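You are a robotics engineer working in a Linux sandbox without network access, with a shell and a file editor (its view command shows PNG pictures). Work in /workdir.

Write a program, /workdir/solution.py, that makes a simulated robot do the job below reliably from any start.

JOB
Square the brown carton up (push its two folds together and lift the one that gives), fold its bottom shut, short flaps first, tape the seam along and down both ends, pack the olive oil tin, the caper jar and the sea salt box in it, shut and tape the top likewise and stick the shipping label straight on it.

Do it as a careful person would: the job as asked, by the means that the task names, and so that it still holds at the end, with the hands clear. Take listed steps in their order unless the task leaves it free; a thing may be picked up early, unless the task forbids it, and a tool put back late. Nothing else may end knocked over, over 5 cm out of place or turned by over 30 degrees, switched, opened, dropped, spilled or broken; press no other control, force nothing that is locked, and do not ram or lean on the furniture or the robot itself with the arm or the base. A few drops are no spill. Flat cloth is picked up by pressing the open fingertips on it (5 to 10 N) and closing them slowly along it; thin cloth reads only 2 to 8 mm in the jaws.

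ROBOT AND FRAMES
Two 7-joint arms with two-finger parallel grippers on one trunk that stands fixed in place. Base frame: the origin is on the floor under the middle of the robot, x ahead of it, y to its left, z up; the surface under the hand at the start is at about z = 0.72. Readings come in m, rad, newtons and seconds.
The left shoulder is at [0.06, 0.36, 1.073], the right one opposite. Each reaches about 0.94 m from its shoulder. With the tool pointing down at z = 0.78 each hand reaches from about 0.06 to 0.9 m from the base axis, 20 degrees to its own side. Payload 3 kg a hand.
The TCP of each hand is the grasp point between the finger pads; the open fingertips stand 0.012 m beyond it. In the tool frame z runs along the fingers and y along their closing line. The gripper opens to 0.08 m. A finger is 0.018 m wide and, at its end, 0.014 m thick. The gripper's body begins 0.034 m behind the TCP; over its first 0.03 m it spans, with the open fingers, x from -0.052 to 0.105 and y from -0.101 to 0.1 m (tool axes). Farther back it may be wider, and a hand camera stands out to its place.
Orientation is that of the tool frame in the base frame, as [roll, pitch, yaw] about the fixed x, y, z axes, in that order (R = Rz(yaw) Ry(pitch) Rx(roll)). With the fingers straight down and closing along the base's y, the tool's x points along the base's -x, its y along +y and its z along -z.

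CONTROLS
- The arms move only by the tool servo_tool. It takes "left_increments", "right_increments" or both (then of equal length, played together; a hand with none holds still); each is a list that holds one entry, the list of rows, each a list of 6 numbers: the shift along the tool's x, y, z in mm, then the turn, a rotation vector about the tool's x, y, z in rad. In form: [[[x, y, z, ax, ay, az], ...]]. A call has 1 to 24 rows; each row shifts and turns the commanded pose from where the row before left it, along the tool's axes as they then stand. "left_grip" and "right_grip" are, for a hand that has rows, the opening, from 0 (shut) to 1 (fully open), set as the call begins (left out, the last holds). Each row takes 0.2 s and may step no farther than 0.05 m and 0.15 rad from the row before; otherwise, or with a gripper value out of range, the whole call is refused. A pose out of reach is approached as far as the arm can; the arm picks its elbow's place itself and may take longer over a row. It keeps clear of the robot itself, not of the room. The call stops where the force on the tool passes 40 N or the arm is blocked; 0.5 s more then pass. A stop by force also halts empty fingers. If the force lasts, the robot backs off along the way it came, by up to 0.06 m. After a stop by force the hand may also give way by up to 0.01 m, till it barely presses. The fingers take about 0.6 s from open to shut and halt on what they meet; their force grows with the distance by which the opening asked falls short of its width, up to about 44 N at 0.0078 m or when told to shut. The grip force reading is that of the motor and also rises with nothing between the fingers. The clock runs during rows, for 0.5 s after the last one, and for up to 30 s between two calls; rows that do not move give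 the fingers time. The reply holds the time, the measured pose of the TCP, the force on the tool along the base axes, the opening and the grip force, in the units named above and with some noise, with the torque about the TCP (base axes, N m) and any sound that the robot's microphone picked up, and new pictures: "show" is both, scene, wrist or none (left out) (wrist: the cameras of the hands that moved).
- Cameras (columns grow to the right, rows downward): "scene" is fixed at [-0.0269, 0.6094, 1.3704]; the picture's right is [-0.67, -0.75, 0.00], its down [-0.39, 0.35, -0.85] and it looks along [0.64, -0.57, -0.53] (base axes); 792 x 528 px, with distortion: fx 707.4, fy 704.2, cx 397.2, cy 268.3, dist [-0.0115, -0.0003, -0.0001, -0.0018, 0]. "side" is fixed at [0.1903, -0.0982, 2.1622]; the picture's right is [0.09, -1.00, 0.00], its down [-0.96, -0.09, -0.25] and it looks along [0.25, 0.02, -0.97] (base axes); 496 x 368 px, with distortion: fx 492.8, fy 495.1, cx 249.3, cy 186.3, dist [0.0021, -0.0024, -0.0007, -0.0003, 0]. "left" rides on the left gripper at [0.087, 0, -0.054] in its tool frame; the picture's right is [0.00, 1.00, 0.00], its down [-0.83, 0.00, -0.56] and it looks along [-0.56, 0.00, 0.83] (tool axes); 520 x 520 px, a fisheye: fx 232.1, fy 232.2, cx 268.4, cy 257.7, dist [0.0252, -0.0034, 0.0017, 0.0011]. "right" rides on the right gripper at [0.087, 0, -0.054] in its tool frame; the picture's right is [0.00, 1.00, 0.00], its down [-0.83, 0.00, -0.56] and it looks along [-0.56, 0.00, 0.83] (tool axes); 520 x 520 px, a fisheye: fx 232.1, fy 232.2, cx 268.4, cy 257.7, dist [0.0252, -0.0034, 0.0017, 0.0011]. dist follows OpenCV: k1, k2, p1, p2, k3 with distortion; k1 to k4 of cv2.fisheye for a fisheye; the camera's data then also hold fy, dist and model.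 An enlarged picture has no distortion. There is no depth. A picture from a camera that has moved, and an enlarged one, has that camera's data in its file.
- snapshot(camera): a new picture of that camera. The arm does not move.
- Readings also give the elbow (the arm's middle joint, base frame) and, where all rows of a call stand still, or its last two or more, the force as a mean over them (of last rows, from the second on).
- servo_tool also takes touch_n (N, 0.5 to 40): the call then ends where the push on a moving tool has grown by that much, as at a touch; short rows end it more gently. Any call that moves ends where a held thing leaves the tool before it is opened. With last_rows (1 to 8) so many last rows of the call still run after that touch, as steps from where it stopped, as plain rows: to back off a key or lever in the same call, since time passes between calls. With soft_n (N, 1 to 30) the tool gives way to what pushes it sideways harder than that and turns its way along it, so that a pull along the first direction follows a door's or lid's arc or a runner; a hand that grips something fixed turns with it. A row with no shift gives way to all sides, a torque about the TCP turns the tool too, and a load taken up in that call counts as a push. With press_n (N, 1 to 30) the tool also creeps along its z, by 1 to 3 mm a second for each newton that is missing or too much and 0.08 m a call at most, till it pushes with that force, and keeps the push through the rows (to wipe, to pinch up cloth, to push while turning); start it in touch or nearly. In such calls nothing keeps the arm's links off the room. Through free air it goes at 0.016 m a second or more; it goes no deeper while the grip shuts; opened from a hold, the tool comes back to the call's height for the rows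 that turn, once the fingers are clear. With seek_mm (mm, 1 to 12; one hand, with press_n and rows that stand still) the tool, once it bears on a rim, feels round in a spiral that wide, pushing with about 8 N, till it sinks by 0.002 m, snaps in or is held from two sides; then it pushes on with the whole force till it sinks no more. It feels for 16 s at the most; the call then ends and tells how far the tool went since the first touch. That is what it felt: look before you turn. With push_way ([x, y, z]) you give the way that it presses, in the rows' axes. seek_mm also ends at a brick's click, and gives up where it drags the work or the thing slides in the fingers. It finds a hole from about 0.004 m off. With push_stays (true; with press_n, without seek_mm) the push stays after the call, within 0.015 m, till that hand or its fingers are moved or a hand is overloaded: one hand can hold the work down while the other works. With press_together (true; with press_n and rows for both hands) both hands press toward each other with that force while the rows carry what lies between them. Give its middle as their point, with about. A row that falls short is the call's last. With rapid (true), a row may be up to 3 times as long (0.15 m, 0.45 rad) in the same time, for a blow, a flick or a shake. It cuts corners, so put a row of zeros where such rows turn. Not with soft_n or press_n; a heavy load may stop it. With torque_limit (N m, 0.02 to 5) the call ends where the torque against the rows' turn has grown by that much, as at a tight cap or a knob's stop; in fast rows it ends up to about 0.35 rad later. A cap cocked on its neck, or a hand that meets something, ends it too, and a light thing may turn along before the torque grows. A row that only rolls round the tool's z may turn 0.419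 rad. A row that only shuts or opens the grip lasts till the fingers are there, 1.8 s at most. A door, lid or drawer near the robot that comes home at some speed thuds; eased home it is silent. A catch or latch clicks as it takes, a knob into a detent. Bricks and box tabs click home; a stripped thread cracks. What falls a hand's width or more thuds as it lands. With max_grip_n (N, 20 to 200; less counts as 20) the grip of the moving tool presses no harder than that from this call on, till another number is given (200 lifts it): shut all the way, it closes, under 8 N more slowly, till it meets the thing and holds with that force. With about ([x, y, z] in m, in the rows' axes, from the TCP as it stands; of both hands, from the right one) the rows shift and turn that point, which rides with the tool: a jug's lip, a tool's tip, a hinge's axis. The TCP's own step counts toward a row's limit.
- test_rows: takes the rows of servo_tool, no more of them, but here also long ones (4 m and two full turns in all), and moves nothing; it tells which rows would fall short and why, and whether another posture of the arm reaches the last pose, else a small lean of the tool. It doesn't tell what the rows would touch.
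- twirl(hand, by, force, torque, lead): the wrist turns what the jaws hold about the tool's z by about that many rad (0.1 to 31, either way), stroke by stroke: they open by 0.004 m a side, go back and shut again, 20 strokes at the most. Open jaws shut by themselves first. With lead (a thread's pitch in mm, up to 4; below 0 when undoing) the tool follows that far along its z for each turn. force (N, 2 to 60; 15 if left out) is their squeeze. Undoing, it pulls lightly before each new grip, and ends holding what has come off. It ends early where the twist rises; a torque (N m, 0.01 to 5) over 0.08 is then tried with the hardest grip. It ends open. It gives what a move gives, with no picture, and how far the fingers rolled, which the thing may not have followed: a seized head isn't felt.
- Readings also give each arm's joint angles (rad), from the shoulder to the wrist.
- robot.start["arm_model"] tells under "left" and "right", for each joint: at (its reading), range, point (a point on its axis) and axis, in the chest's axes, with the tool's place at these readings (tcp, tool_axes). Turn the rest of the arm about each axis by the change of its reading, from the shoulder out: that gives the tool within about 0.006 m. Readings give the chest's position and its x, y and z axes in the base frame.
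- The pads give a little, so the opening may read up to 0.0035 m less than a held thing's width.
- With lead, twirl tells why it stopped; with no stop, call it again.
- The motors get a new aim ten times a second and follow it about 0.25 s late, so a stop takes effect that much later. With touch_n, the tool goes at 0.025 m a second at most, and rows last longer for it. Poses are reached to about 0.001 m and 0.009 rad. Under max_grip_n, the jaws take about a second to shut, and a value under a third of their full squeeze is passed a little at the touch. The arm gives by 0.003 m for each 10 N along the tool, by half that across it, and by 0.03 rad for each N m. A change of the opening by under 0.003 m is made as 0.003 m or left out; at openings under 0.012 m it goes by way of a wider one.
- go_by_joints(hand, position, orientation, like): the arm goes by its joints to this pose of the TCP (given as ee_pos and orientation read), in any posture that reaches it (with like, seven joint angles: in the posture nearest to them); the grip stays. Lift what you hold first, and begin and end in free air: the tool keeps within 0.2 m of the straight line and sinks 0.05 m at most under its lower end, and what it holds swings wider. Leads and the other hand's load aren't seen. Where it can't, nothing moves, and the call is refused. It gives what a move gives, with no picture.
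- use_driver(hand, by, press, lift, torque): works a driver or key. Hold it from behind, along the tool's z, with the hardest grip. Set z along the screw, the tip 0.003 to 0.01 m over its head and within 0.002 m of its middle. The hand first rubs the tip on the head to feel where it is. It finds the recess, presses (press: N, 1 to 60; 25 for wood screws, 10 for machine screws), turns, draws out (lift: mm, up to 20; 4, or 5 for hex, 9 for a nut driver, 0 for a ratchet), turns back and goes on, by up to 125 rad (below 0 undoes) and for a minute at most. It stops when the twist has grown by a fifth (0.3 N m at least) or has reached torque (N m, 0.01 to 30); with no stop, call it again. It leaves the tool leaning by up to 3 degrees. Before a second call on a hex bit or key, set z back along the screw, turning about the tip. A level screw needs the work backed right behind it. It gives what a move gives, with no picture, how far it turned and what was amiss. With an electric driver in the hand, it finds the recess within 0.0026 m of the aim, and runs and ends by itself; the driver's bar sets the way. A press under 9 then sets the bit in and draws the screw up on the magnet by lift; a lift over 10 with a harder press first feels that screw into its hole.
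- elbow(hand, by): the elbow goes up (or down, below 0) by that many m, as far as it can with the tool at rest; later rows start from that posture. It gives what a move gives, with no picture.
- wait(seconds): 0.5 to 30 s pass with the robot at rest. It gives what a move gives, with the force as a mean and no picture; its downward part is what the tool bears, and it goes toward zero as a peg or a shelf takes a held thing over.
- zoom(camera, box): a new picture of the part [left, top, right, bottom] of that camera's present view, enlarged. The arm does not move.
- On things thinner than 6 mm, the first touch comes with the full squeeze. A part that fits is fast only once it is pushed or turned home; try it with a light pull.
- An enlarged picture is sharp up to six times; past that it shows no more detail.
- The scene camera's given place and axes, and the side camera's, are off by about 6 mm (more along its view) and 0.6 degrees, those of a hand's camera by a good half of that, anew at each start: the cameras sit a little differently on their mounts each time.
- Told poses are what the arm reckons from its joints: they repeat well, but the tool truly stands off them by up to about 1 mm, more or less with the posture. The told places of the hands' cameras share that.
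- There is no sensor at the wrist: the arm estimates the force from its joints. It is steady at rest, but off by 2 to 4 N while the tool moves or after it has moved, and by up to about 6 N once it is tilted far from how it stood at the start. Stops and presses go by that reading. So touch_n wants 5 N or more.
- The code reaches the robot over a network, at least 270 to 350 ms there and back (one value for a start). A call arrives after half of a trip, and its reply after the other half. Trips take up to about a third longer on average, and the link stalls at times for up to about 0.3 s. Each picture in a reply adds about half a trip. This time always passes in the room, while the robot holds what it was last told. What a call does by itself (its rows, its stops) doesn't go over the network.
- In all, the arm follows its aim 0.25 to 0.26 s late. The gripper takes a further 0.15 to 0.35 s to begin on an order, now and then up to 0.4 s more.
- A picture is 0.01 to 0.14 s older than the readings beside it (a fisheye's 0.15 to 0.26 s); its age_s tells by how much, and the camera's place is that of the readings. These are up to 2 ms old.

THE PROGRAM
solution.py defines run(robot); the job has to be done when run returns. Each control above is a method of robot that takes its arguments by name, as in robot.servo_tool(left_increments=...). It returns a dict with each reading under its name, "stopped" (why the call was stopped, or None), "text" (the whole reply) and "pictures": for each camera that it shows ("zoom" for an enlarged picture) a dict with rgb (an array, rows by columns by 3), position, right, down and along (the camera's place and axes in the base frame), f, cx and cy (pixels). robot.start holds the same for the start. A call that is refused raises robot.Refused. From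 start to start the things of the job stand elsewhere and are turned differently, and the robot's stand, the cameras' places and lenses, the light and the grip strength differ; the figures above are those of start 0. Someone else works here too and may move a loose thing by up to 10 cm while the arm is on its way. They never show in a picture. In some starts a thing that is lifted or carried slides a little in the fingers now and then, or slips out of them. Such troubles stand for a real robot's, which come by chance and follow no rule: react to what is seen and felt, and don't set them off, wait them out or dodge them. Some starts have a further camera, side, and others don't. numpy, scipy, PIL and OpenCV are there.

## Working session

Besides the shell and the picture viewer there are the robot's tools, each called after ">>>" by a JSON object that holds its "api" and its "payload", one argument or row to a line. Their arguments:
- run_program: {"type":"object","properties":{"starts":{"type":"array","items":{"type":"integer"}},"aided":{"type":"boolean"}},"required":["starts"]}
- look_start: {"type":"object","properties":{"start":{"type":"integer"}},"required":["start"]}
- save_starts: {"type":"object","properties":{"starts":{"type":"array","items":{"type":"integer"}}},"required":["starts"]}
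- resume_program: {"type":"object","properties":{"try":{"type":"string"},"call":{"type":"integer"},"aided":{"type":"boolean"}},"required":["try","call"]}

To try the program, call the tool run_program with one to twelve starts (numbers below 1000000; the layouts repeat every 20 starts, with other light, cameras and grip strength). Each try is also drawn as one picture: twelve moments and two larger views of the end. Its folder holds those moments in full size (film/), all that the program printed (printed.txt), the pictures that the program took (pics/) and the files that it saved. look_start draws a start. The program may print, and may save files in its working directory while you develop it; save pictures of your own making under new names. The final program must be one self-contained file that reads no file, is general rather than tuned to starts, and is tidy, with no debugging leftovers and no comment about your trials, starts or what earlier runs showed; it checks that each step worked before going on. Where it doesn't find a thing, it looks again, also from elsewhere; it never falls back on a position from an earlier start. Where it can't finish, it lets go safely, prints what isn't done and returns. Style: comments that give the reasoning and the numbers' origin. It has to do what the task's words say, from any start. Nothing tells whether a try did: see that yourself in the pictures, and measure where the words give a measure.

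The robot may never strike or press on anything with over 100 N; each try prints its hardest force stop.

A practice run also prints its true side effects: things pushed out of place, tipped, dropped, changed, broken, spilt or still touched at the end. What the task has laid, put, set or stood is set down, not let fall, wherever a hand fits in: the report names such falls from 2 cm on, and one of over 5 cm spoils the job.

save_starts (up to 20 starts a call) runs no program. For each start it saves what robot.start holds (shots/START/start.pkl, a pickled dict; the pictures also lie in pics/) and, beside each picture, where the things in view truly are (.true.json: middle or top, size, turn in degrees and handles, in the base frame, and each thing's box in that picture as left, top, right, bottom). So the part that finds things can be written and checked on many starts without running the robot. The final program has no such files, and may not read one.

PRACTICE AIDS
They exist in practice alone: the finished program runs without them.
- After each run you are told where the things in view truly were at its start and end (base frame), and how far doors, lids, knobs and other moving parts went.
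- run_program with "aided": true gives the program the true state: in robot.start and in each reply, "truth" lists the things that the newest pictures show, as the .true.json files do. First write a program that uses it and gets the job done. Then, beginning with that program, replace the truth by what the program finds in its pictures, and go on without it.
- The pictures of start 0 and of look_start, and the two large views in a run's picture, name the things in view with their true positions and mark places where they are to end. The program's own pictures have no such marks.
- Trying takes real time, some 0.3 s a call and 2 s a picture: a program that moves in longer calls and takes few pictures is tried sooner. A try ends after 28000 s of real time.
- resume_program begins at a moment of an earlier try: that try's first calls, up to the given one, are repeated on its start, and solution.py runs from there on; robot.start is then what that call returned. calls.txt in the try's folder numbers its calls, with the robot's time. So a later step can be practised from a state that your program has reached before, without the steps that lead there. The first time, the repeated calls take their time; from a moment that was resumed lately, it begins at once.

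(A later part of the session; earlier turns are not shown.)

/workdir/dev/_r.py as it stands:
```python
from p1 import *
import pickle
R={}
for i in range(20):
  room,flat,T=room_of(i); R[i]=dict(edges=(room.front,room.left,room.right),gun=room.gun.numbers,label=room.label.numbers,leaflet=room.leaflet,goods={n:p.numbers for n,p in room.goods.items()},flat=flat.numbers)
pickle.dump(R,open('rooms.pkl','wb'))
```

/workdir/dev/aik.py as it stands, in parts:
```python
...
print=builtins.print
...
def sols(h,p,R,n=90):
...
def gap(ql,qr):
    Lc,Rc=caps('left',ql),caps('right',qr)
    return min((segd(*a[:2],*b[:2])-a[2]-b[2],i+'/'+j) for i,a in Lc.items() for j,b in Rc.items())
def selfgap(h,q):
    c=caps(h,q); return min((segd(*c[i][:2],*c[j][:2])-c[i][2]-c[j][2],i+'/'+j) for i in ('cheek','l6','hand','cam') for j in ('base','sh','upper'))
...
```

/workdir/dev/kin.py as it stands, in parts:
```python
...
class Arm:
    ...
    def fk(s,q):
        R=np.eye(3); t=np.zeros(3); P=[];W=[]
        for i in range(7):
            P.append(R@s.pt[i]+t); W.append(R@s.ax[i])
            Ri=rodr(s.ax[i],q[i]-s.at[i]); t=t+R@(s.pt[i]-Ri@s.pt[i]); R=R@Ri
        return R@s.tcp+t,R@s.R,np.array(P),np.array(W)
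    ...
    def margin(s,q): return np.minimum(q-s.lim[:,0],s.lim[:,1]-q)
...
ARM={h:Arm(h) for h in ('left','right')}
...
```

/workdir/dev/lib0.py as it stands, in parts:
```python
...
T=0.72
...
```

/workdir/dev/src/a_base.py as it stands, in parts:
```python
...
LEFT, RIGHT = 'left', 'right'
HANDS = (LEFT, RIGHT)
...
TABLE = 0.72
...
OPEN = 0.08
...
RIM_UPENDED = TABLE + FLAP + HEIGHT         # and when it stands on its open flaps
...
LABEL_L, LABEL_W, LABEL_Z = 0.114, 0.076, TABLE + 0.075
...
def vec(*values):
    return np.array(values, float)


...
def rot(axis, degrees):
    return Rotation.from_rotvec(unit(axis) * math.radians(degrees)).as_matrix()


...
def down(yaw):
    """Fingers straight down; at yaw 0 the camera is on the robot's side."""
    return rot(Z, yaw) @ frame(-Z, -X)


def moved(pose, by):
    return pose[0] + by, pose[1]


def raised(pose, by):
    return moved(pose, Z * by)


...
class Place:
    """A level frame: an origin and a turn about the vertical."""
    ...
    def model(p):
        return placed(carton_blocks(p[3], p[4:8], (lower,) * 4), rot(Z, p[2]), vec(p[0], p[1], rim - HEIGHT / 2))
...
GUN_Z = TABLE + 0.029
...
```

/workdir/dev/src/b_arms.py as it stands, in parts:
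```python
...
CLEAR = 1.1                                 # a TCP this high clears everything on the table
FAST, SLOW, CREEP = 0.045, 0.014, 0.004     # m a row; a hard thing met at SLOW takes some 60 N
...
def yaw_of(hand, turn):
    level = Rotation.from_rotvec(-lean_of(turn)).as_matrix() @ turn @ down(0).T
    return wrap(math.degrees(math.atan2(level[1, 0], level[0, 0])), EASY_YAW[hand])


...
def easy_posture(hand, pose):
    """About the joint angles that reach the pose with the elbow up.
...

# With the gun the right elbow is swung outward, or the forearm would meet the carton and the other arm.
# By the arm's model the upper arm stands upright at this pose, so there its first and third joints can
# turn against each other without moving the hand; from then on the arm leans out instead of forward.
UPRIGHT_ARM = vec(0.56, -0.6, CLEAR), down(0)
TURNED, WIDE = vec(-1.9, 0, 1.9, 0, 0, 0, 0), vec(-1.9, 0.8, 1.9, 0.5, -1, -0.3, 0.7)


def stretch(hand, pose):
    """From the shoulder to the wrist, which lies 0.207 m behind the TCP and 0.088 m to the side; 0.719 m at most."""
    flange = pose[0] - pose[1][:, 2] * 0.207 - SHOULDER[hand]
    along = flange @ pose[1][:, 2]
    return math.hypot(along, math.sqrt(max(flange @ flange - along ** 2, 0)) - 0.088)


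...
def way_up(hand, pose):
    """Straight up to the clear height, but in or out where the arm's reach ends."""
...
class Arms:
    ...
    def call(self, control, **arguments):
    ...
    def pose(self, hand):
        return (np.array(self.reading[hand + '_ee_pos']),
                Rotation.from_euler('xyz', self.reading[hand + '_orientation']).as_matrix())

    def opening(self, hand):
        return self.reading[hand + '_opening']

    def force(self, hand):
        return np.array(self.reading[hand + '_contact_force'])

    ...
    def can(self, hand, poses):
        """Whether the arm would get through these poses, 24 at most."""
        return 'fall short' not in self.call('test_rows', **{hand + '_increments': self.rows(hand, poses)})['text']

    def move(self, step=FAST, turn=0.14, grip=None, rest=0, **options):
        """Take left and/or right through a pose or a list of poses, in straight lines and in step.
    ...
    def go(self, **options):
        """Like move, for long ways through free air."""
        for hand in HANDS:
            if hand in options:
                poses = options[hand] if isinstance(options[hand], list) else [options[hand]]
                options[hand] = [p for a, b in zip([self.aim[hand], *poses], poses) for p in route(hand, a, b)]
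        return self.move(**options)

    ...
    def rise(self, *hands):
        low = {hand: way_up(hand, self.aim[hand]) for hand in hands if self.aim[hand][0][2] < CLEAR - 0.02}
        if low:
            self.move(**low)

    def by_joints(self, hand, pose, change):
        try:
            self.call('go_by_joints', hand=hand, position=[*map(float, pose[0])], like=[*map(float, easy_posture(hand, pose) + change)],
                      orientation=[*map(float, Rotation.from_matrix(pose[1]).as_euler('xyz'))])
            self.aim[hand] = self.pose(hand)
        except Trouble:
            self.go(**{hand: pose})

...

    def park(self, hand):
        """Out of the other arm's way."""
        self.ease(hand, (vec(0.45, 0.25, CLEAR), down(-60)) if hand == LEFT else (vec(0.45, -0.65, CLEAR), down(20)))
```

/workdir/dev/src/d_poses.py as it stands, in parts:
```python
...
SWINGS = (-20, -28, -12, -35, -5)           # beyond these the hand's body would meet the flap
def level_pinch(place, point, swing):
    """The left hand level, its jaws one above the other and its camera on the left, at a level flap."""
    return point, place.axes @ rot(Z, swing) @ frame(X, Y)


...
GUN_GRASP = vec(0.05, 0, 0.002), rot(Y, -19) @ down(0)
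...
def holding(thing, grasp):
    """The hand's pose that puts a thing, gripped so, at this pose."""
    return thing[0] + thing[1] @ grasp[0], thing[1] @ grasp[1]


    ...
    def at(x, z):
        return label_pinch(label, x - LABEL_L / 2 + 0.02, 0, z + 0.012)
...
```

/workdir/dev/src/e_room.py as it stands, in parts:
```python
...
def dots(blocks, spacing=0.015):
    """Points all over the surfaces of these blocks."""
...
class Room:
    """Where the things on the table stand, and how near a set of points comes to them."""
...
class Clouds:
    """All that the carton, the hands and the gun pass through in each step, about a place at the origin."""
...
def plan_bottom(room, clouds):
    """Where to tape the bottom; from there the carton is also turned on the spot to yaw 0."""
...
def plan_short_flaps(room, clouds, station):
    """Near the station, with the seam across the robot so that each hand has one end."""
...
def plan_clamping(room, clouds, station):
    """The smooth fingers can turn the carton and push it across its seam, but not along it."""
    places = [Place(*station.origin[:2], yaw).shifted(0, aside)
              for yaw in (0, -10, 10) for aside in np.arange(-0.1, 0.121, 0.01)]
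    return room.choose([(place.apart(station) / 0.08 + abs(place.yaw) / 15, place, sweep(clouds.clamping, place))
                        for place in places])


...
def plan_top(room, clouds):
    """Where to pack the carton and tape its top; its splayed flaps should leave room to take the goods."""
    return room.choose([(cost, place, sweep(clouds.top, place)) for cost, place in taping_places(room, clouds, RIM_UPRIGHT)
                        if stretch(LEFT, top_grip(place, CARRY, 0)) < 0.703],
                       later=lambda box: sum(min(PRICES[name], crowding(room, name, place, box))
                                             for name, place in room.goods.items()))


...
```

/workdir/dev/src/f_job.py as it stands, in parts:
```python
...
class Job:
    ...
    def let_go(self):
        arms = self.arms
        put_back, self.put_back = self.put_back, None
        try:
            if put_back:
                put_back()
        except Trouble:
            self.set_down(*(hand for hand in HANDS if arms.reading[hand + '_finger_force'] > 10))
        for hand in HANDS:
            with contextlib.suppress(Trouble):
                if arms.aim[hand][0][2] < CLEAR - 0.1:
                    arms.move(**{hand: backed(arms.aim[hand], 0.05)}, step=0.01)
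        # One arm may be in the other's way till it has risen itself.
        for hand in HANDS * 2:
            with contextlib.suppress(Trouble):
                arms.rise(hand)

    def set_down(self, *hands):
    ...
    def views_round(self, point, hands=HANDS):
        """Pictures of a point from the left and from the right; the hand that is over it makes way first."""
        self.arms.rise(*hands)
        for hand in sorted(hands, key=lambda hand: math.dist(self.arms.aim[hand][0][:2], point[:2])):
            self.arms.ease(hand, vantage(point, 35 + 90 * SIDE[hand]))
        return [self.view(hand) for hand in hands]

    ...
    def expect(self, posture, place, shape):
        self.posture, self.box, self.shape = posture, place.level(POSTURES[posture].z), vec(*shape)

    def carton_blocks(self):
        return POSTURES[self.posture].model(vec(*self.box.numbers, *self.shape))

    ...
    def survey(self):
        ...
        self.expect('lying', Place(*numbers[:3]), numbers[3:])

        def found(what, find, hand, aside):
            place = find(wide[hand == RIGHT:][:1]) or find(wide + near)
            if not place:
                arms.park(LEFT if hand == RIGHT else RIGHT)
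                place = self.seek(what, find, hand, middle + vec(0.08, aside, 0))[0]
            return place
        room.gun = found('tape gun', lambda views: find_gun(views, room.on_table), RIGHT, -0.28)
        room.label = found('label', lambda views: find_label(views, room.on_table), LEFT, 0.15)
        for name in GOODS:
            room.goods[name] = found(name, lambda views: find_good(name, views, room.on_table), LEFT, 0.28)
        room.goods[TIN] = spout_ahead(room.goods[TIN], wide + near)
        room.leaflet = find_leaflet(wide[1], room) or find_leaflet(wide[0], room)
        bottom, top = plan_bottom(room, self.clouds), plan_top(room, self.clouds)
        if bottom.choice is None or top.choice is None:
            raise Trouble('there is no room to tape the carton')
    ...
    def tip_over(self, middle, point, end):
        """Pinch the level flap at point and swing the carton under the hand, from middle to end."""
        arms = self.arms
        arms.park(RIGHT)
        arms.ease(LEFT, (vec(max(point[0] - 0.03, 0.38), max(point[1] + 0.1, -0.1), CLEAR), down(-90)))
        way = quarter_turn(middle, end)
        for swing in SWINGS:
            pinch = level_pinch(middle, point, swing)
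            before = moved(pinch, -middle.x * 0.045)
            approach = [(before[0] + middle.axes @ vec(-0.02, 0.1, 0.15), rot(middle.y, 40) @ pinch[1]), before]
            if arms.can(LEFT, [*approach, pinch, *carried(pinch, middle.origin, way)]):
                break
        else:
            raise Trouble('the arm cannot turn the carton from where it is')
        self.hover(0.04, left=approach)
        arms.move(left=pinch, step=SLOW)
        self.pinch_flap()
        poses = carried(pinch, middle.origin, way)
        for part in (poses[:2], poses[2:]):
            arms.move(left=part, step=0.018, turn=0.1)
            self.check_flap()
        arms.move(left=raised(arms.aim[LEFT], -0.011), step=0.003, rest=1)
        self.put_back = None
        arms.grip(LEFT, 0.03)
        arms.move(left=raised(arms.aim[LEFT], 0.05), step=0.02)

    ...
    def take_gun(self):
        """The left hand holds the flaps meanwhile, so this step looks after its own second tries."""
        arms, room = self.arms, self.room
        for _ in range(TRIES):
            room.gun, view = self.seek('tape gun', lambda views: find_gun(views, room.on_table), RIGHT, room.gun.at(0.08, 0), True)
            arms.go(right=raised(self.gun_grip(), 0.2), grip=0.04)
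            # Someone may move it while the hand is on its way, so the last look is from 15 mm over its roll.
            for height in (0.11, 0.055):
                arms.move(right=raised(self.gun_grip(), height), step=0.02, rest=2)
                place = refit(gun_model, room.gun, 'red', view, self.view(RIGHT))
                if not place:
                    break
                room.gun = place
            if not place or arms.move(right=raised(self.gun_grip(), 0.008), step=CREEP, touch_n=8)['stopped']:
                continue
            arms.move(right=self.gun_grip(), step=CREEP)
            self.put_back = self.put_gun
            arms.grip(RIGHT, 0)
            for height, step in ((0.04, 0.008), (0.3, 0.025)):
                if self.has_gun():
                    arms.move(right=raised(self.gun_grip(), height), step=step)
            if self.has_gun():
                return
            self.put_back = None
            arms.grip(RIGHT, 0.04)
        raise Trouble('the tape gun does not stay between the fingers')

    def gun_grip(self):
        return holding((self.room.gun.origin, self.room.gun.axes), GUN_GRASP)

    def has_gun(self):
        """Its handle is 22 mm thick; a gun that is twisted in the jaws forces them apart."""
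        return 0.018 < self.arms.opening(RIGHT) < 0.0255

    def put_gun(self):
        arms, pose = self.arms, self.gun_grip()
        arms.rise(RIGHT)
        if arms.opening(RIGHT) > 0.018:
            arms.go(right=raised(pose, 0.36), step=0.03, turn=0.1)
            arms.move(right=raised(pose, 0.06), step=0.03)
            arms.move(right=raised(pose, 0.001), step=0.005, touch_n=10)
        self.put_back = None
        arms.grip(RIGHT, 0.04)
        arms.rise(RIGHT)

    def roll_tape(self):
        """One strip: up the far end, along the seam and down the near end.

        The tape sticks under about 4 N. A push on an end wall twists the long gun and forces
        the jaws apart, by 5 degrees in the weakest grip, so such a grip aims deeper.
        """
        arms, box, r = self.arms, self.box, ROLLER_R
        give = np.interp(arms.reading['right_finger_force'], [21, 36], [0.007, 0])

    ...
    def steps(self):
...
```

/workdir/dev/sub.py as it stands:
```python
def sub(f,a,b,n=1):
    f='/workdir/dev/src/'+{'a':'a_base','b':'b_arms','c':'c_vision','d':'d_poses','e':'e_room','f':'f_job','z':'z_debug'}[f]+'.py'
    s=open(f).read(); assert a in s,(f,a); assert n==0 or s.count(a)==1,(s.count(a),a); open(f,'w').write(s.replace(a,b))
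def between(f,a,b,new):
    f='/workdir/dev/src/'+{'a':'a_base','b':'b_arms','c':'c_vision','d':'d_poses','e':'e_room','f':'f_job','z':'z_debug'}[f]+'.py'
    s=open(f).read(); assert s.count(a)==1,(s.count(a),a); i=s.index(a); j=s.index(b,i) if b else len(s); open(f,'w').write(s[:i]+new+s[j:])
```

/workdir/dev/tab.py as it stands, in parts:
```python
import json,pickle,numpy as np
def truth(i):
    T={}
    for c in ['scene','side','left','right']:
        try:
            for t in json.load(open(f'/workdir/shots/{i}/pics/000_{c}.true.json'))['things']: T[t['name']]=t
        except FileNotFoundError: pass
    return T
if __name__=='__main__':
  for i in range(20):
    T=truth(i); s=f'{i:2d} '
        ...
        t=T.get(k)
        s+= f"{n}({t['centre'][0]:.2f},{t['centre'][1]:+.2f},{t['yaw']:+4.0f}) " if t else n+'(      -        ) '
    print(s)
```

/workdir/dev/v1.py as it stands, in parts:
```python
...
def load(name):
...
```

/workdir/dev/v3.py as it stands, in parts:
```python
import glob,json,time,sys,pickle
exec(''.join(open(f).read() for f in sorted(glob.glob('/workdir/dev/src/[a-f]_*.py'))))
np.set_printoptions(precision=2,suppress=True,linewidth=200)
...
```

```bash
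cd /workdir/dev; python - <<'EOF'
from sub import *
between('b','# With the gun the right elbow','def stretch(','''# With the gun the right elbow is swung outward, or the forearm would meet the carton and the other arm.
# This is what that adds to the easy posture, by the arm's model.
WIDE = vec(-1.9, 0.8, 1.9, 0.5, -1, -0.3, 0.7)


''')
between('b','    def by_joints(self','    def park(','''    def by_joints(self, hand, pose, like):
        try:
            self.call('go_by_joints', hand=hand, position=[*map(float, pose[0])], like=[*map(float, like)],
                      orientation=[*map(float, Rotation.from_matrix(pose[1]).as_euler('xyz'))])
            self.aim[hand] = self.pose(hand)
        except Trouble:
            self.go(**{hand: pose})

    def escape(self, hand):
        """Rise; an arm that is held by its joints' ends does so with its hand turning upright."""
        try:
            self.rise(hand)
        except Trouble:
            upright = way_up(hand, (self.aim[hand][0], down(yaw_of(hand, self.aim[hand][1]))))[-1]
            self.by_joints(hand, upright, self.reading[hand + '_joint angles'])

    def ease(self, hand, pose, wide=False):
        """Go to a high pose in an easy posture. The right elbow swings out or back far from the other arm."""
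        self.rise(hand)
        if hand == RIGHT and wide != self.wide:
            aside, self.wide = (vec(0.56, -0.6, CLEAR), down(0)), wide
            self.by_joints(hand, aside, easy_posture(hand, aside))
        self.by_joints(hand, pose, easy_posture(hand, pose) + WIDE * wide)

''')
sub('f','''        for hand in HANDS * 2:
            with contextlib.suppress(Trouble):
                arms.rise(hand)
''','''        for way_out, hand in itertools.product((arms.rise, arms.escape), HANDS):
            with contextlib.suppress(Trouble):
                way_out(hand)
''')
sub('f','''            arms.go(right=raised(self.gun_grip(), 0.2), grip=0.04)''','''            arms.go(right=self.over_gun(0.2), grip=0.04)''')
sub('f','''                arms.move(right=raised(self.gun_grip(), height), step=0.02, rest=2)''','''                arms.move(right=self.over_gun(height), step=0.02, rest=2)''')
sub('f','''arms.move(right=raised(self.gun_grip(), 0.008), step=CREEP, touch_n=8)''','''arms.move(right=self.over_gun(0.008), step=CREEP, touch_n=8)''')
sub('f','''            arms.move(right=self.gun_grip(), step=CREEP)''','''            arms.move(right=self.over_gun(0), step=CREEP)''')
sub('f','''            for height, step in ((0.04, 0.008), (0.3, 0.025)):
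                if self.has_gun():
                    arms.move(right=raised(self.gun_grip(), height), step=step)''','''            for heights, step in (((0.04,), 0.008), ((0.1, 0.2, 0.3), 0.025)):
                if self.has_gun():
                    arms.move(right=[self.over_gun(height, True) for height in heights], step=step)''')
between('f','    def gun_grip(self):','    def has_gun(','''    def over_gun(self, height, full=False):
        """The hand over the gun's grip. Where that folds the elbow too far, a full hand is farther out and an empty one leans less."""
        gun = self.room.gun
        grip = holding((gun.origin, gun.axes), GUN_GRASP)
        pose = raised(grip, height)
        while stretch(RIGHT, pose) < min(0.26, stretch(RIGHT, grip)):
            pose = moved(pose, gun.x * 0.003) if full else (pose[0], rot(gun.y, 1) @ pose[1])
        return pose

''')
between('f','    def put_gun(self):','    def roll_tape(','''    def put_gun(self):
        arms = self.arms
        arms.rise(RIGHT)
        if arms.opening(RIGHT) > 0.018:
            arms.go(right=self.over_gun(0.36, True), step=0.03, turn=0.1)
            arms.move(right=[self.over_gun(height, True) for height in (0.2, 0.12)], step=0.03)
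            arms.move(right=self.over_gun(0.06, True), step=SLOW)
            arms.move(right=self.over_gun(0.001, True), step=0.005, touch_n=10)
        self.put_back = None
        arms.grip(RIGHT, 0.04)
        if arms.aim[RIGHT][0][2] < GUN_Z + 0.06:
            arms.move(right=[self.over_gun(height) for height in (0.06, 0.11, 0.2)], step=0.03)
        arms.rise(RIGHT)

''')
sub('f','''        for swing in SWINGS:
            pinch = level_pinch(middle, point, swing)
            before = moved(pinch, -middle.x * 0.045)''','''        for back, swing in itertools.product((0.045, 0.037), SWINGS):
            pinch = level_pinch(middle, point, swing)
            before = moved(pinch, -middle.x * back)''')
EOF
grep -n "gun_grip" src/*; cat kin.py | head -50; sed -n 1,12p p3.py | cut -c1-200
```

```text
import numpy as np, pickle, sys
from scipy.spatial.transform import Rotation as Rot
sys.path.insert(0,'/workdir/dev')
import builtins
from lib0 import A,unit,rot,frame,X,Y,Z,DOWN,down,fm
S=pickle.load(open('/workdir/shots/6/start.pkl','rb'))
CH=np.array([0,0,1.073])
def rodr(a,t):
    K=np.array([[0,-a[2],a[1]],[a[2],0,-a[0]],[-a[1],a[0],0]]); return np.eye(3)+np.sin(t)*K+(1-np.cos(t))*K@K
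class Arm:
    def __init__(s,h):
        m=S['arm_model'][h]; s.h=h; s.at=np.array(m['at']); s.lim=np.array(m['range']); s.pt=np.array(m['point'])+CH
        s.ax=np.array([unit(a) for a in m['axis']]); s.tcp=np.array(m['tcp'])+CH; s.R=Rot.from_matrix(np.array(m['tool_axes']).T).as_matrix()
    def fk(s,q):
        R=np.eye(3); t=np.zeros(3); P=[];W=[]
        for i in range(7):
            P.append(R@s.pt[i]+t); W.append(R@s.ax[i])
            Ri=rodr(s.ax[i],q[i]-s.at[i]); t=t+R@(s.pt[i]-Ri@s.pt[i]); R=R@Ri
        return R@s.tcp+t,R@s.R,np.array(P),np.array(W)
    def ik(s,p,R,q,it=60,null=0.05):
        q=q.copy(); mid=s.lim.mean(1); half=(s.lim[:,1]-s.lim[:,0])/2
        for k in range(it):
            p0,R0,P,W=s.fk(q); e=np.r_[p-p0,0.3*Rot.from_matrix(R@R0.T).as_rotvec()]
            J=np.r_[np.cross(W,p0-P).T,0.3*W.T]
            Ji=J.T@np.linalg.inv(J@J.T+1e-4*np.eye(6))
            g=-null*((q-mid)/half)**5*8 if k<it-8 else np.zeros(7)
            d=Ji@e+(np.eye(7)-Ji@J)@g
            d*=min(1,0.3/ (np.abs(d).max()+1e-9)); q=np.clip(q+d,s.lim[:,0],s.lim[:,1])
            if np.abs(d).max()<1e-4: break
        p0,R0,P,W=s.fk(q)
        return q,np.linalg.norm(p-p0)+0.3*np.linalg.norm(Rot.from_matrix(R@R0.T).as_rotvec())
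    def margin(s,q): return np.minimum(q-s.lim[:,0],s.lim[:,1]-q)
    def follow(s,poses,q=None,step=0.04,turn=0.15,it=12):
        """track straight segments, as servo rows do; returns [(q,err,minmargin)] at each pose"""
        q=s.at.copy() if q is None else q; out=[]
        p0,R0=s.fk(q)[:2]
        for p,R in poses:
            rv=Rot.from_matrix(R0.T@R).as_rotvec(); n=int(max(np.linalg.norm(p-p0)/step,np.linalg.norm(rv)/turn))+1; worst=0; mm=9
            for j in range(1,n+1):
                q,e=s.ik(p0+(p-p0)*j/n,R0@Rot.from_rotvec(rv*j/n).as_matrix(),q,it); worst=max(worst,e); mm=min(mm,s.margin(q).min())
            out.append((q,worst,mm)); p0,R0=p,R
        return out
ARM={h:Arm(h) for h in ('left','right')}
def show(h,poses,q=None,names=None):
    a=ARM[h]
    for i,(q,e,m) in enumerate(a.follow(poses,q)):
        P=a.fk(q)[2]
        builtins.print(names[i] if names else i,h[0],'err%.3f'%e,'mm%.2f'%m,'j%d'%(a.margin(q).argmin()+1),fm(q,2),'elb',fm(P[3],2),'wr',fm(P[4],2))
    return q
"""offline dry run of all planning with true places"""
exec(open('v3.py').read())
import tab,copy
def fp(p): return 'None' if p is None else ('(%.0f,%.0f,%.0f)'%(p.origin[0]*1000,p.origin[1]*1000,p.yaw) if isinstance(p,Place) else str(p))
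if __name__=='__main__':
    import os
    if not os.path.exists('rooms.pkl'):
        import subprocess
        open('_r.py','w').write("from p1 import *\nimport pickle\nR={}\nfor i in range(20):\n  room,flat,T=room_of(i); R[i]=dict(edges=(room.front,room.left,room.right),gun=room.gun.numbers,label=room
        subprocess.run(['python3','_r.py'])
    for i,r in pickle.load(open('rooms.pkl','rb')).items(): print(i,np.round(r['edges'],2),'flat',r['flat'],'tin',r['goods'][TIN],'jar',r['goods'][JAR][:2],'salt',r['goods'][SALT],'lab',r['label'])
```

```bash
cd /workdir/dev; cat > dry.py <<'EOF'
"""kinematic dry run of the real Job code: python dry.py seed layouts..."""
import os
os.environ['OPENBLAS_NUM_THREADS']=os.environ['OMP_NUM_THREADS']='1'
import sys,glob,pickle,time,traceback
import aik, kin
from kin import ARM
exec(''.join(open(f).read() for f in sorted(glob.glob('/workdir/dev/src/[a-f]_*.py'))))
from multiprocessing import Pool
ROOMS=pickle.load(open('/workdir/dev/rooms.pkl','rb')); CL=Clouds(); Clouds=lambda:CL
def fp(p): return '(%.0f,%.0f,%.0f)'%(p.origin[0]*1000,p.origin[1]*1000,p.yaw)
def nr(h,pose,q0):
    q,E,m=aik.sols(h,*pose,300); return q[((q-q0)**2).sum(1).argmin()] if len(q) else None
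def step(a,p,R,q):
    for k in range(4):
        p0,R0,P,W=a.fk(q); M=R@R0.T; e=np.r_[p-p0,0.15*np.array((M[2,1]-M[1,2],M[0,2]-M[2,0],M[1,0]-M[0,1]))]
        if np.abs(e).max()<3e-4: break
        J=np.r_[np.cross(W,p0-P).T,0.3*W.T]
        for _ in range(2):
            d=J.T@np.linalg.solve(J@J.T+1e-4*np.eye(6),e); d*=min(1,0.3/(np.abs(d).max()+1e-9))
            hit=(q+d<a.lim[:,0])|(q+d>a.lim[:,1])
            if not hit.any(): break
            J[:,hit]=0
        q=np.clip(q+d,a.lim[:,0],a.lim[:,1])
    return q,np.linalg.norm(e)
class Fake:
    class Refused(Exception): pass
    def __init__(s):
        s.q={h:ARM[h].at.copy() for h in HANDS}; s.cmd={h:ARM[h].fk(s.q[h])[:2] for h in HANDS}; s.open={h:OPEN for h in HANDS}; s.notes={}; s.stage=0; s.watch=None
    def reply(s,text='heard: rip snap'):
        r=dict(text=text,stopped=None)
        for h in HANDS:
            p,R=s.cmd[h]; r.update({h+'_ee_pos':p,h+'_orientation':Rotation.from_matrix(R).as_euler('xyz'),h+'_opening':s.open[h],h+'_contact_force':np.zeros(3),h+'_finger_force':30,h+'_joint angles':s.q[h]})
        return r
    def wait(s,**k): return s.reply()
    def where(s):
        f=[x for x in traceback.extract_stack() if x.filename=='<string>' and x.name in vars(Job)]; return f'{s.stage}:{f[-1].name}:{f[-1].lineno}' if f else '?'
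    def note(s,kind,v,extra):
        k=(s.where(),kind)
        if k not in s.notes or v<s.notes[k][0]: s.notes[k]=(v,extra)
    def play(s,k,real):
        q=dict(s.q); cmd=dict(s.cmd); hs=[h for h in HANDS if h+'_increments' in k]; worst=0
        for i in range(len(k[hs[0]+'_increments'][0])):
            for h in hs:
                row=np.array(k[h+'_increments'][0][i]); p0,R0=cmd[h]; n=int(max(np.linalg.norm(row[:3])/15,np.linalg.norm(row[3:])/0.06))+1
                for j in range(1,n+1):
                    cmd[h]=p0+R0@row[:3]/1000*j/n,R0@Rotation.from_rotvec(row[3:]*j/n).as_matrix(); q[h],e=step(ARM[h],*cmd[h],q[h])
                worst=max(worst,e)
                if real:
                    m=ARM[h].margin(q[h])
                    if e>0.003: s.note(h[0]+' SHORT',-e*1000,'j%d %s'%(m.argmin()+1,q[h].round(1)))
                    elif m.min()<0.06: s.note(h[0]+' limit',m.min()*100,'j%d %s'%(m.argmin()+1,q[h].round(1)))
                    if i%3==0:
                        g=aik.selfgap(h,q[h])
                        if g[0]<0.015: s.note(h[0]+' self',g[0]*1000,g[1])
            if real and i%3==0:
                g=aik.gap(q[LEFT],q[RIGHT])
                if g[0]<0.012 and not set(g[1].split('/'))<={'hand','cam'}: s.note('gap',g[0]*1000,g[1])
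        if real: s.q,s.cmd=q,cmd
        if real and s.watch and s.watch(s.where()): print(s.where(),*[f'{h[0]} {(cmd[h][0]*1000).round()} {q[h].round(2)}' for h in hs])
        return worst
    def servo_tool(s,**k):
        s.play(k,True)
        for h in HANDS:
            if h+'_grip' in k: s.open[h]=k[h+'_grip']*OPEN or (0.022 if h==RIGHT else 0.001)
        return s.reply()
    def test_rows(s,**k): return s.reply('fall short' if s.play(k,False)>0.003 else '')
    def go_by_joints(s,hand,position,orientation,like):
        pose=np.array(position),Rotation.from_euler('xyz',orientation).as_matrix(); q=nr(hand,pose,np.array(like))
        if q is None: s.note('REFUSED',0,str(pose[0].round(2))); raise s.Refused('no')
        q0=s.q[hand]; s.q[hand],s.cmd[hand]=q,pose
        g=min(aik.gap(*[{**s.q,hand:q0+(q-q0)*t}[h] for h in HANDS]) for t in (.25,.5,.75,1))
        if g[0]<0.012: s.note('jgap',g[0]*1000,g[1])
        return s.reply()
lies_in=lambda *a:False; refit=lambda model,place,*a:place; spout_ahead=lambda p,v:p; tape_cover=lambda *a:(1,.06,.06)
class Dry(Job):
    def view(s,h): return None
    def check_carton(s,*h): pass
    def check_flap(s): pass
    def check_held(s,n): pass
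    def see_carton(s,hands=HANDS,views=None):
        corners=dots(s.carton_blocks(),1)
        if not views: s.views_round(vec(*corners.mean(0)[:2],np.clip(corners[:,2].max(),TABLE+0.05,RIM_UPENDED)),hands)
        n=s.rng.normal(size=3)*s.noise*(1 if s.arms.robot.stage in(2,4,6,7) or s.shape[0]>50 else 0.3*(s.posture!='lying'))
        s.box=Place(*(s.box.numbers+n*(.006,.006,2)),s.box.origin[2])
    def seek(s,what,find,hand,near,wide=False):
        p={'tape gun':s.room.gun,'label':s.room.label}.get(what) or s.room.goods[what]
        return Job.seek(s,what,lambda v:p,hand,near,wide)
    def label_on_top(s):
        s.see_carton(); return s.box if s.labelled else None
    def lay_label(s): Job.lay_label(s); s.labelled=True
    def survey(s):
        r=ROOMS[s.i]; s.room=room=Room(*r['edges']); room.gun=Place(*r['gun'],GUN_Z); room.label=Place(*r['label'],LABEL_Z); room.leaflet=r['leaflet']
        room.goods={n:Place(*p) for n,p in r['goods'].items()}; s.expect('lying',Place(*r['flat']),[2]); s.see_carton()
        bottom,top=plan_bottom(room,CL),plan_top(room,CL); s.station,s.packing_place=bottom.choice,top.choice
        plans=bottom,top,plan_short_flaps(room,CL,s.station),plan_clamping(room,CL,s.station); s.wanted=np.vstack([p.points for p in plans if p.choice])
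def one(a,watch=None,last=99):
    i,seed=a; robot=Fake(); robot.watch=watch; j=Dry(robot); j.i=i; j.rng=np.random.default_rng(seed*100+i); j.noise=float(seed>0); j.labelled=False; end=''
    for k,(name,st) in enumerate(j.steps()[:last]):
        robot.stage=k
        try: st()
        except Trouble as t: end=f'   FAIL {k} {t}'; break
    return i,seed,robot.notes,end,fp(j.station)+fp(j.packing_place)
if __name__=='__main__':
    np.set_printoptions(linewidth=200,suppress=True)
    seeds=eval(sys.argv[1]); ks=[int(x) for x in sys.argv[2:]] or range(20); by={}
    with Pool(8) as p:
        for i,seed,notes,end,st in p.imap(one,[(i,s) for s in seeds for i in ks]):
            if end: print(i,seed,st,end)
            for (w,kind),(v,x) in notes.items(): by.setdefault((w,kind),[]).append((v,i,seed,x))
    for (w,kind),l in sorted(by.items(),key=lambda x:int(x[0][0].split(':')[0])):
        l.sort(); print(w,kind,' '.join(f'{i}/{s}:{v:.0f}' for v,i,s,x in l[:7]),f'n={len(l)}',l[0][3])
EOF
nproc; time python dry.py "[0]"
```

```text
2
1:square:1758 r limit 18/0:1 8/0:3 7/0:5 n=3 j4 [ 0.  -0.1 -0.1  3.   0.1  0.2 -1.5]
1:square:1759 r limit 18/0:0 8/0:3 7/0:4 n=3 j4 [-0.  -0.2 -0.1  3.  -0.1  0.3 -1.4]
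1:square:1761 r limit 18/0:0 8/0:0 7/0:4 17/0:5 n=4 j4 [ 0.  -0.4 -0.3  3.  -0.2  0.5 -1.4]
1:views_round:1493 r limit 8/0:6 n=1 j4 [ 0.2 -0.7  0.   3.   0.   0.8 -1.1]
1:hover:1570 r limit 18/0:2 10/0:5 n=2 j4 [ 0.1 -0.1 -0.1  3.   0.5  0.3 -1.8]
1:slide_flat:1731 gap 15/0:9 n=1 cheek/cheek
1:slide_flat:1733 gap 15/0:9 n=1 cheek/cheek
1:slide_flat:1734 gap 15/0:5 n=1 cheek/cheek
1:slide_flat:1735 gap 15/0:5 n=1 cheek/cheek
1:views_round:1493 gap 15/0:9 n=1 cheek/cheek
1:square:1752 r limit 18/0:6 n=1 j4 [ 0.2 -0.  -0.1  3.   0.7  0.2 -2. ]
2:hover:1570 l limit 6/0:0 8/0:0 1/0:0 0/0:0 15/0:1 17/0:1 10/0:1 n=7 j2 [-0.5 -1.7  2.3  2.3  1.5 -0.5 -1. ]
2:tip_over:1793 l limit 8/0:0 6/0:0 1/0:0 0/0:0 15/0:1 17/0:1 10/0:3 n=7 j2 [-0.5 -1.7  2.3  2.4  1.3 -0.6 -0.7]
2:pinch_flap:1769 l limit 8/0:0 6/0:0 1/0:0 0/0:0 15/0:1 17/0:1 10/0:3 n=7 j2 [-0.5 -1.7  2.3  2.4  1.3 -0.6 -0.7]
2:tip_over:1797 l limit 8/0:0 0/0:0 1/0:0 6/0:0 18/0:0 15/0:1 10/0:1 n=8 j6 [-0.5 -1.7  2.3  2.4  1.2 -0.6 -0.6]
2:hover:1570 l self 10/0:-2 8/0:11 n=2 cheek/sh
2:hover:1570 l SHORT 8/0:-12 10/0:-3 n=2 j6 [-0.3 -1.3  1.8  3.  -0.1 -0.6  0.1]
2:tip_over:1799 l limit 18/0:0 n=1 j3 [-2.1 -0.7  2.9  1.5  0.6  0.9 -1.2]
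2:tip_over:1801 l limit 18/0:0 n=1 j3 [-2.1 -0.7  2.9  1.5  0.6  0.9 -1.2]
2:tip_over:1802 l limit 18/0:1 n=1 j3 [-2.1 -0.7  2.9  1.5  0.6  0.9 -1.2]
2:views_round:1493 l limit 18/0:4 n=1 j3 [-2.1 -0.6  2.8  1.4  0.5  1.  -1.2]
3:fold_bottom_short:1882 l limit 10/0:0 n=1 j1 [ 2.9 -0.5 -2.2  2.5 -0.   0.2 -2.7]
3:fold_bottom_short:1883 l limit 10/0:0 n=1 j1 [ 2.9 -0.5 -2.2  2.5 -0.   0.2 -2.7]
6:nudge:1823 l limit 4/0:5 n=1 j3 [-1.9 -0.3  2.8  2.6 -0.1 -0.2  0.2]
6:nudge:1824 l limit 4/0:1 n=1 j3 [-1.9 -0.3  2.8  2.5 -0.1 -0.2  0.2]
6:nudge:1825 l limit 4/0:0 10/0:0 n=2 j3 [-2.3 -0.5  2.9  2.  -2.  -0.6  1.3]
6:nudge:1825 l SHORT 4/0:-36 10/0:-17 n=2 j3 [-2.6 -0.6  2.9  1.8 -2.3 -0.6  1.4]
6:nudge:1826 l SHORT 4/0:-36 10/0:-18 n=2 j3 [-2.7 -0.6  2.9  1.9 -2.2 -0.6  1.3]
6:views_round:1493 l SHORT 10/0:-202 4/0:-90 n=2 j3 [-2.3  0.   2.9  2.1 -2.6 -0.6  1.9]
6:lay_on_end:1845 l limit 10/0:0 n=1 j2 [ 2.2 -1.7 -2.   2.7 -0.  -0.2 -2. ]
6:lay_on_end:1847 l limit 10/0:0 n=1 j2 [ 2.2 -1.7 -2.   2.7 -0.2 -0.3 -1.9]
6:lay_on_end:1851 l limit 10/0:2 n=1 j2 [ 2.3 -1.7 -2.   2.7 -0.2 -0.3 -1.8]
7:hover:1570 l SHORT 0/0:-10 2/0:-6 n=2 j6 [-0.4 -1.3  1.6  2.8 -0.1 -0.6 -0. ]
7:hover:1570 l limit 15/0:0 18/0:0 2/0:1 5/0:1 7/0:1 17/0:1 0/0:2 n=14 j2 [-0.6 -1.7  2.   2.3  0.8 -0.4 -0.4]
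7:tip_over:1793 l limit 15/0:1 5/0:1 7/0:1 17/0:1 0/0:1 18/0:1 2/0:2 n=14 j2 [-0.7 -1.7  2.   2.3  0.8 -0.4 -0.4]
7:pinch_flap:1769 l limit 0/0:1 15/0:2 5/0:2 7/0:2 17/0:2 2/0:2 10/0:4 n=14 j6 [-0.6 -1.7  2.   2.5  0.6 -0.6 -0.2]
7:tip_over:1797 l limit 10/0:0 2/0:0 0/0:0 5/0:3 7/0:3 17/0:3 1/0:4 n=13 j6 [-0.5 -1.4  1.7  2.7  0.4 -0.6 -0.4]
7:tip_over:1799 l limit 10/0:1 n=1 j3 [-1.9 -0.3  2.9  2.4  1.1 -0.1 -0.8]
7:tip_over:1801 l limit 10/0:1 n=1 j3 [-1.9 -0.3  2.9  2.4  1.2 -0.1 -0.9]
9:take:1636 l limit 8/0:1 n=1 j4 [ 0.9 -0.7 -0.3  3.  -0.3  0.9  0.1]
9:take:1639 l limit 16/0:0 n=1 j7 [ 1.3  0.1 -0.4  2.7  0.4  0.2 -3.6]
9:take:1644 l limit 16/0:0 n=1 j7 [ 0.7  0.5  0.2  2.6  0.3 -0.2 -3.6]
9:take:1647 l limit 16/0:0 n=1 j7 [ 0.6  0.5  0.2  2.6  0.3 -0.2 -3.6]
9:take:1648 l limit 16/0:0 n=1 j7 [ 0.7  0.5  0.2  2.6  0.3 -0.2 -3.6]
9:put:1663 l limit 16/0:1 n=1 j7 [ 0.7  0.3  0.2  2.6  0.3 -0.1 -3.6]
10:take:1636 l limit 4/0:2 n=1 j4 [ 1.  -1.  -0.8  3.  -0.7  1.1  0.4]
10:put:1665 l limit 4/0:0 n=1 j1 [ 2.9 -1.3 -1.6  1.9 -1.   1.1 -0.9]
10:put:1667 l limit 4/0:0 n=1 j1 [ 2.9 -1.3 -1.6  1.9 -1.   1.2 -0.9]
10:put:1668 l limit 4/0:0 n=1 j1 [ 2.9 -1.7 -1.6  1.9 -1.3  1.3 -0.8]
10:put:1668 l SHORT 4/0:-146 n=1 j2 [ 2.9 -1.7 -1.7  1.9 -1.6  1.3 -0.7]
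10:put:1674 l SHORT 4/0:-146 n=1 j2 [ 2.9 -1.7 -1.7  1.9 -1.6  1.3 -0.7]
10:put:1675 l SHORT 4/0:-137 n=1 j2 [ 2.9 -1.7 -1.6  1.9 -1.5  1.3 -0.7]
10:put:1675 l limit 4/0:0 n=1 j1 [ 2.9 -1.6 -1.6  1.9 -1.3  1.3 -0.8]
10:put:1676 l limit 4/0:0 n=1 j1 [ 2.9 -1.4 -1.6  1.9 -1.   1.2 -0.8]
12:unsplay:1928 l limit 0/0:3 n=1 j7 [ 0.6  0.4  0.1  2.4 -2.2 -0.   2. ]
12:unsplay:1927 l limit 12/0:5 n=1 j4 [ 0.6 -0.4  0.5  3.  -0.1  0.1  0.6]
13:fold_top_short:1943 gap 16/0:4 18/0:6 n=2 cheek/sh
13:fold_top_short:1944 gap 16/0:4 18/0:5 n=2 cheek/sh
13:fold_top_short:1945 gap 16/0:4 18/0:5 n=2 cheek/sh
14:roll_tape:2076 l limit 3/0:0 8/0:0 9/0:0 5/0:0 17/0:0 12/0:1 0/0:1 n=12 j7 [ 0.8  0.3 -0.   2.2 -2.1 -0.1  2.1]
14:roll_tape:2077 l limit 4/0:0 13/0:0 3/0:0 12/0:1 8/0:1 10/0:1 5/0:1 n=10 j1 [ 2.9 -0.9 -2.   2.3 -2.1  0.6  1.6]
14:shut_and_tape:2106 l SHORT 12/0:-64 3/0:-57 19/0:-55 2/0:-53 n=4 j6 [ 2.7  0.6 -2.1  2.5 -1.8 -0.6  2. ]
14:shut_and_tape:2106 l limit 3/0:1 19/0:2 n=2 j7 [ 1.6  0.6 -1.   1.9 -1.8 -0.5  2.1]
14:roll_tape:2092 l limit 4/0:3 13/0:3 10/0:5 12/0:5 n=4 j1 [ 2.8 -0.8 -2.   2.3 -2.1  0.6  1.6]
14:roll_tape:2076 l SHORT 8/0:-6 6/0:-4 n=2 j7 [ 0.6  0.1  0.3  2.5 -1.9  0.1  2. ]
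14:fold_long:1969 l limit 12/0:0 n=1 j7 [ 1.4  0.4 -0.6  2.3 -1.8 -0.1  2.1]
14:fold_long:1983 l limit 12/0:6 n=1 j7 [ 0.8  0.3  0.   2.3 -1.9  0.1  2. ]
14:seek:1507 jgap 18/0:2 14/0:9 n=2 hand/hand
15:take_label:2133 l limit 7/0:0 6/0:0 n=2 j6 [ 1.4  0.9 -1.   2.1 -0.5 -0.6 -0.4]
15:take_label:2133 l SHORT 7/0:-9 6/0:-8 n=2 j6 [ 1.2  0.9 -0.6  2.1 -0.  -0.6 -1. ]
15:take_label:2134 l SHORT 7/0:-18 6/0:-17 n=2 j6 [ 1.2  1.  -0.7  2.  -0.1 -0.6 -0.8]
15:take_label:2135 l SHORT 7/0:-16 6/0:-15 n=2 j6 [ 1.2  1.  -0.7  2.  -0.1 -0.6 -0.8]
15:take_label:2135 l limit 7/0:0 6/0:0 n=2 j6 [ 1.1  1.  -0.6  1.9 -0.  -0.6 -1. ]
15:take_label:2136 l limit 7/0:0 6/0:0 n=2 j6 [ 1.1  1.  -0.6  1.9 -0.  -0.6 -1. ]
15:take_label:2137 l limit 6/0:0 7/0:0 n=2 j6 [ 1.3  0.7 -0.8  2.3 -0.  -0.6 -1. ]
15:take_label:2137 l SHORT 7/0:-16 6/0:-15 n=2 j6 [ 1.3  0.9 -0.8  2.2 -0.1 -0.6 -0.8]
15:lay_label:2150 gap 7/0:-21 16/0:3 6/0:11 n=3 strut/sh
15:lay_label:2149 gap 7/0:7 n=1 strut/sh
15:stick_label:2162 gap 7/0:11 n=1 strut/sh
15:lay_label:2145 l SHORT 9/0:-14 n=1 j2 [ 1.4  1.3 -0.5  0.6 -0.5  1.4  0.2]
15:lay_label:2146 l SHORT 9/0:-18 n=1 j2 [ 1.5  1.4 -0.9  0.6 -0.1  1.4  0.2]
15:lay_label:2148 l SHORT 9/0:-11 n=1 j2 [ 1.4  1.4 -0.6  0.6  0.   1.3  0.1]
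15:lay_label:2149 l SHORT 9/0:-14 n=1 j2 [ 1.4  1.4 -0.6  0.6  0.   1.3  0.1]
15:lay_label:2150 l SHORT 9/0:-15 n=1 j2 [ 1.4  1.3 -0.6  0.6  0.   1.3  0.1]
15:stick_label:2162 l SHORT 15/0:-84 9/0:-15 n=2 j5 [ 0.7  0.7 -0.2  1.7 -2.9 -0.6  0.1]
15:stick_label:2163 l SHORT 15/0:-81 9/0:-15 n=2 j5 [ 0.7  0.7 -0.2  1.7 -2.9 -0.6  0.1]
15:stick_label:2164 l SHORT 15/0:-77 9/0:-15 n=2 j5 [ 0.7  0.7 -0.2  1.7 -2.9 -0.6  0.1]
15:stick_label:2165 l SHORT 15/0:-84 9/0:-15 n=2 j5 [ 0.7  0.7 -0.2  1.7 -2.9 -0.6  0.1]
15:views_round:1493 l SHORT 15/0:-155 9/0:-8 n=2 j5 [ 1.2  0.1 -0.6  2.  -2.9 -0.6  0.3]
15:lay_label:2150 l limit 15/0:0 n=1 j6 [ 1.6  0.5 -1.2  2.1 -2.5 -0.6  1.5]
15:stick_label:2162 l limit 15/0:0 n=1 j5 [ 1.2  0.4 -0.7  2.  -2.9 -0.6  1.6]
real	4m41.417s
user	8m34.324s
sys	0m12.760s
```

```bash
cd /workdir/dev; cat > rec.py <<'EOF'
"""record the episodes (go_by_joints to go_by_joints) of the dry run"""
import dry
from dry import *
class Rec(Fake):
    def __init__(s): Fake.__init__(s); s.eps=[]; s.cur={}
    def play(s,k,real):
        if not real: return 0
        hs=[h for h in HANDS if h+'_increments' in k]; w=s.where()
        for h in hs:
            for row in np.array(k[h+'_increments'][0]):
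                p0,R0=s.cmd[h]; s.cmd[h]=p0+R0@row[:3]/1000,R0@Rotation.from_rotvec(row[3:]).as_matrix()
                if h in s.cur: s.cur[h]['poses'].append(s.cmd[h]); s.cur[h]['at'].append(w)
        return 0
    def go_by_joints(s,hand,position,orientation,like):
        s.cmd[hand]=pose=np.array(position),Rotation.from_euler('xyz',orientation).as_matrix()
        s.cur[hand]=dict(hand=hand,like=np.array(like),poses=[pose],at=[s.where()]); s.eps.append(s.cur[hand]); return s.reply()
def rec(i):
    robot=Rec(); j=Dry(robot); j.i=i; j.rng=np.random.default_rng(0); j.noise=0; j.labelled=False
    for k,(name,st) in enumerate(j.steps()): robot.stage=k; st()
    return [dict(e,layout=i) for e in robot.eps if len(e['poses'])>8]
if __name__=='__main__':
    with Pool(2) as p: pickle.dump(sum(p.map(rec,range(20),1),[]),open('eps.pkl','wb'))
EOF
time python rec.py
```

```text
real	3m0.756s
user	5m46.314s
sys	0m0.440s
```

```bash
cd /workdir/dev; cat > ev.py <<'EOF'
import os
os.environ['OPENBLAS_NUM_THREADS']=os.environ['OMP_NUM_THREADS']='1'
import pickle,sys,numpy as np,aik
from kin import ARM
from multiprocessing import Pool
K={h:np.array([[[0,-a[2],a[1]],[a[2],0,-a[0]],[-a[1],a[0],0]] for a in ARM[h].ax]) for h in ARM}
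def fk(h,q):
    a=ARM[h]; d=q-a.at; Rs=np.eye(3)+np.sin(d)[...,None,None]*K[h]+(1-np.cos(d))[...,None,None]*(K[h]@K[h])
    R=np.tile(np.eye(3),(len(q),1,1)); t=np.zeros((len(q),3)); P=[];W=[]
    for i in range(7):
        p=R@a.pt[i]+t; P.append(p); W.append(R@a.ax[i]); R=R@Rs[:,i]; t=p-R@a.pt[i]
    return R@a.tcp+t,R@a.R,np.stack(P,1),np.stack(W,1)
def trk(h,q,poses):
    out=[];E=[]
    for p,R in poses:
        for k in range(8):
            p0,R0,P,W=fk(h,q); M=R@R0.transpose(0,2,1); e=np.c_[p-p0,0.15*(M[:,2,1]-M[:,1,2]),0.15*(M[:,0,2]-M[:,2,0]),0.15*(M[:,1,0]-M[:,0,1])]
            if np.abs(e).max()<1e-3: break
            Jt=np.concatenate([np.cross(W,p0[:,None]-P),0.3*W],2); d=(Jt@np.linalg.solve(Jt.transpose(0,2,1)@Jt+1e-4*np.eye(6),e[...,None]))[...,0]
            q=q+d*np.minimum(1,0.1/(np.abs(d).max(1,keepdims=True)+1e-9))
        out.append(q); E.append(np.abs(e).max(1))
    return np.array(out),np.array(E)
def key(e):
    fs=[]
    for w in e['at'][1:]:
        f=w.split(':')[1]
        if f not in('views_round','hover','seek','pinch_flap','see_good') and f not in fs: fs.append(f)
    st=max(int(w.split(':')[0]) for w,p in zip(e['at'],e['poses']) if w.split(':')[1]==fs[0]) if fs else -1
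    return (st,e['hand'][0],fs[0] if fs else '')
def thin(poses):
    o=[poses[0]]
    for p in poses[1:]:
        if np.linalg.norm(p[0]-o[-1][0])>0.018 or np.abs(p[1]-o[-1][1]).max()>0.06: o.append(p)
    return o
def run(a):
    e,offs=a; h=e['hand']; q,_,m=aik.sols(h,*e['poses'][0],300)
    q0=np.array([q[((q-e['like']-o)**2).sum(1).argmin()] for o in offs]); Q,E=trk(h,q0,thin(e['poses'])); lim=ARM[h].lim
    M=np.minimum(Q-lim[:,0],lim[:,1]-Q); m=M.min((0,2)); m[E.max(0)>0.01]=-0.99
    return m,M.min(0).argmin(1)+1,q0
if __name__=='__main__':
    eps=pickle.load(open('eps.pkl','rb')); by={}
    offs=[np.zeros(7)]
    with Pool(2) as p: R=p.map(run,[(e,offs) for e in eps],8)
    for e,r in zip(eps,R): by.setdefault(key(e),[]).append((r[0][0],r[1][0],e['layout']))
    for k in sorted(by):
        l=sorted(by[k]); print(k,len(l),' '.join(f'{i}:{m*100:.0f}j{j}' for m,j,i in l if m<0.15))
EOF
time python ev.py
```

```text
(1, 'l', 'slide_flat') 11 
(1, 'l', 'square') 20 
(1, 'l', 'take') 11 10:0j4
(1, 'r', 'slide_flat') 21 10:5j4 12:6j4 18:8j4 17:9j4 7:10j4 11:12j4 16:13j4 11:13j4
(1, 'r', 'square') 20 18:-0j4 8:0j4 7:4j4 17:5j4 10:8j4 0:9j4 16:9j4 6:10j4 11:11j4 4:11j4 12:12j4 9:12j4 1:12j4
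(2, 'l', 'tip_over') 20 6:-99j6 8:-44j6 1:-33j2 15:-29j3 18:-28j3 4:-27j2 10:-26j2 0:-25j6 17:-8j5
(3, 'l', 'fold_bottom_short') 20 10:-9j1 4:9j7 0:10j7 6:13j7
(3, 'r', 'fold_bottom_short') 20 10:8j4
(4, 'l', 'shift_to_station') 20 
(5, 'l', 'fold_long') 20 
(5, 'r', 'fold_long') 20 
(5, 'r', 'take_gun') 20 
(6, 'l', 'lay_on_end') 20 10:-8j2
(6, 'l', 'nudge') 20 10:-216j3 4:-99j3 6:-53j6 0:-48j6
(6, 'r', 'lay_on_end') 20 
(6, 'r', 'nudge') 20 
(7, 'l', 'take') 4 
(7, 'l', 'tip_over') 20 5:-23j2 7:-23j2 17:-23j2 1:-22j2 3:-22j2 9:-22j2 11:-22j2 13:-22j2 14:-21j2 18:-20j2 2:-19j2 0:-15j2 10:-14j2 4:-12j2 6:-11j2 15:-6j6
(8, 'l', 'splay') 20 
(8, 'r', 'splay') 20 
(9, 'l', 'take') 21 16:-89j7 8:0j4
(10, 'l', 'take') 20 4:-29j1
(11, 'l', 'take') 20 12:9j4
(12, 'l', 'unsplay') 20 10:-99j4 12:5j4 0:11j7
(12, 'r', 'unsplay') 20 
(13, 'l', 'fold_top_short') 20 
(13, 'r', 'fold_top_short') 20 
(14, 'l', 'fold_long') 20 12:-110j1 6:-95j7 0:-95j7 8:-81j7 5:-66j7 17:-66j7 9:-64j7 3:-63j7 19:-39j7 4:-6j1 13:-6j1 10:-4j1 1:1j6
(14, 'r', 'fold_long') 20 
(14, 'r', 'take_gun') 20 
(15, 'l', 'nudge') 12 
(15, 'l', 'take_label') 20 9:-99j2 15:-86j6 6:-15j6 7:-14j6 19:12j6
(15, 'r', 'nudge') 12 
real	0m7.262s
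user	0m13.204s
sys	0m0.214s
```

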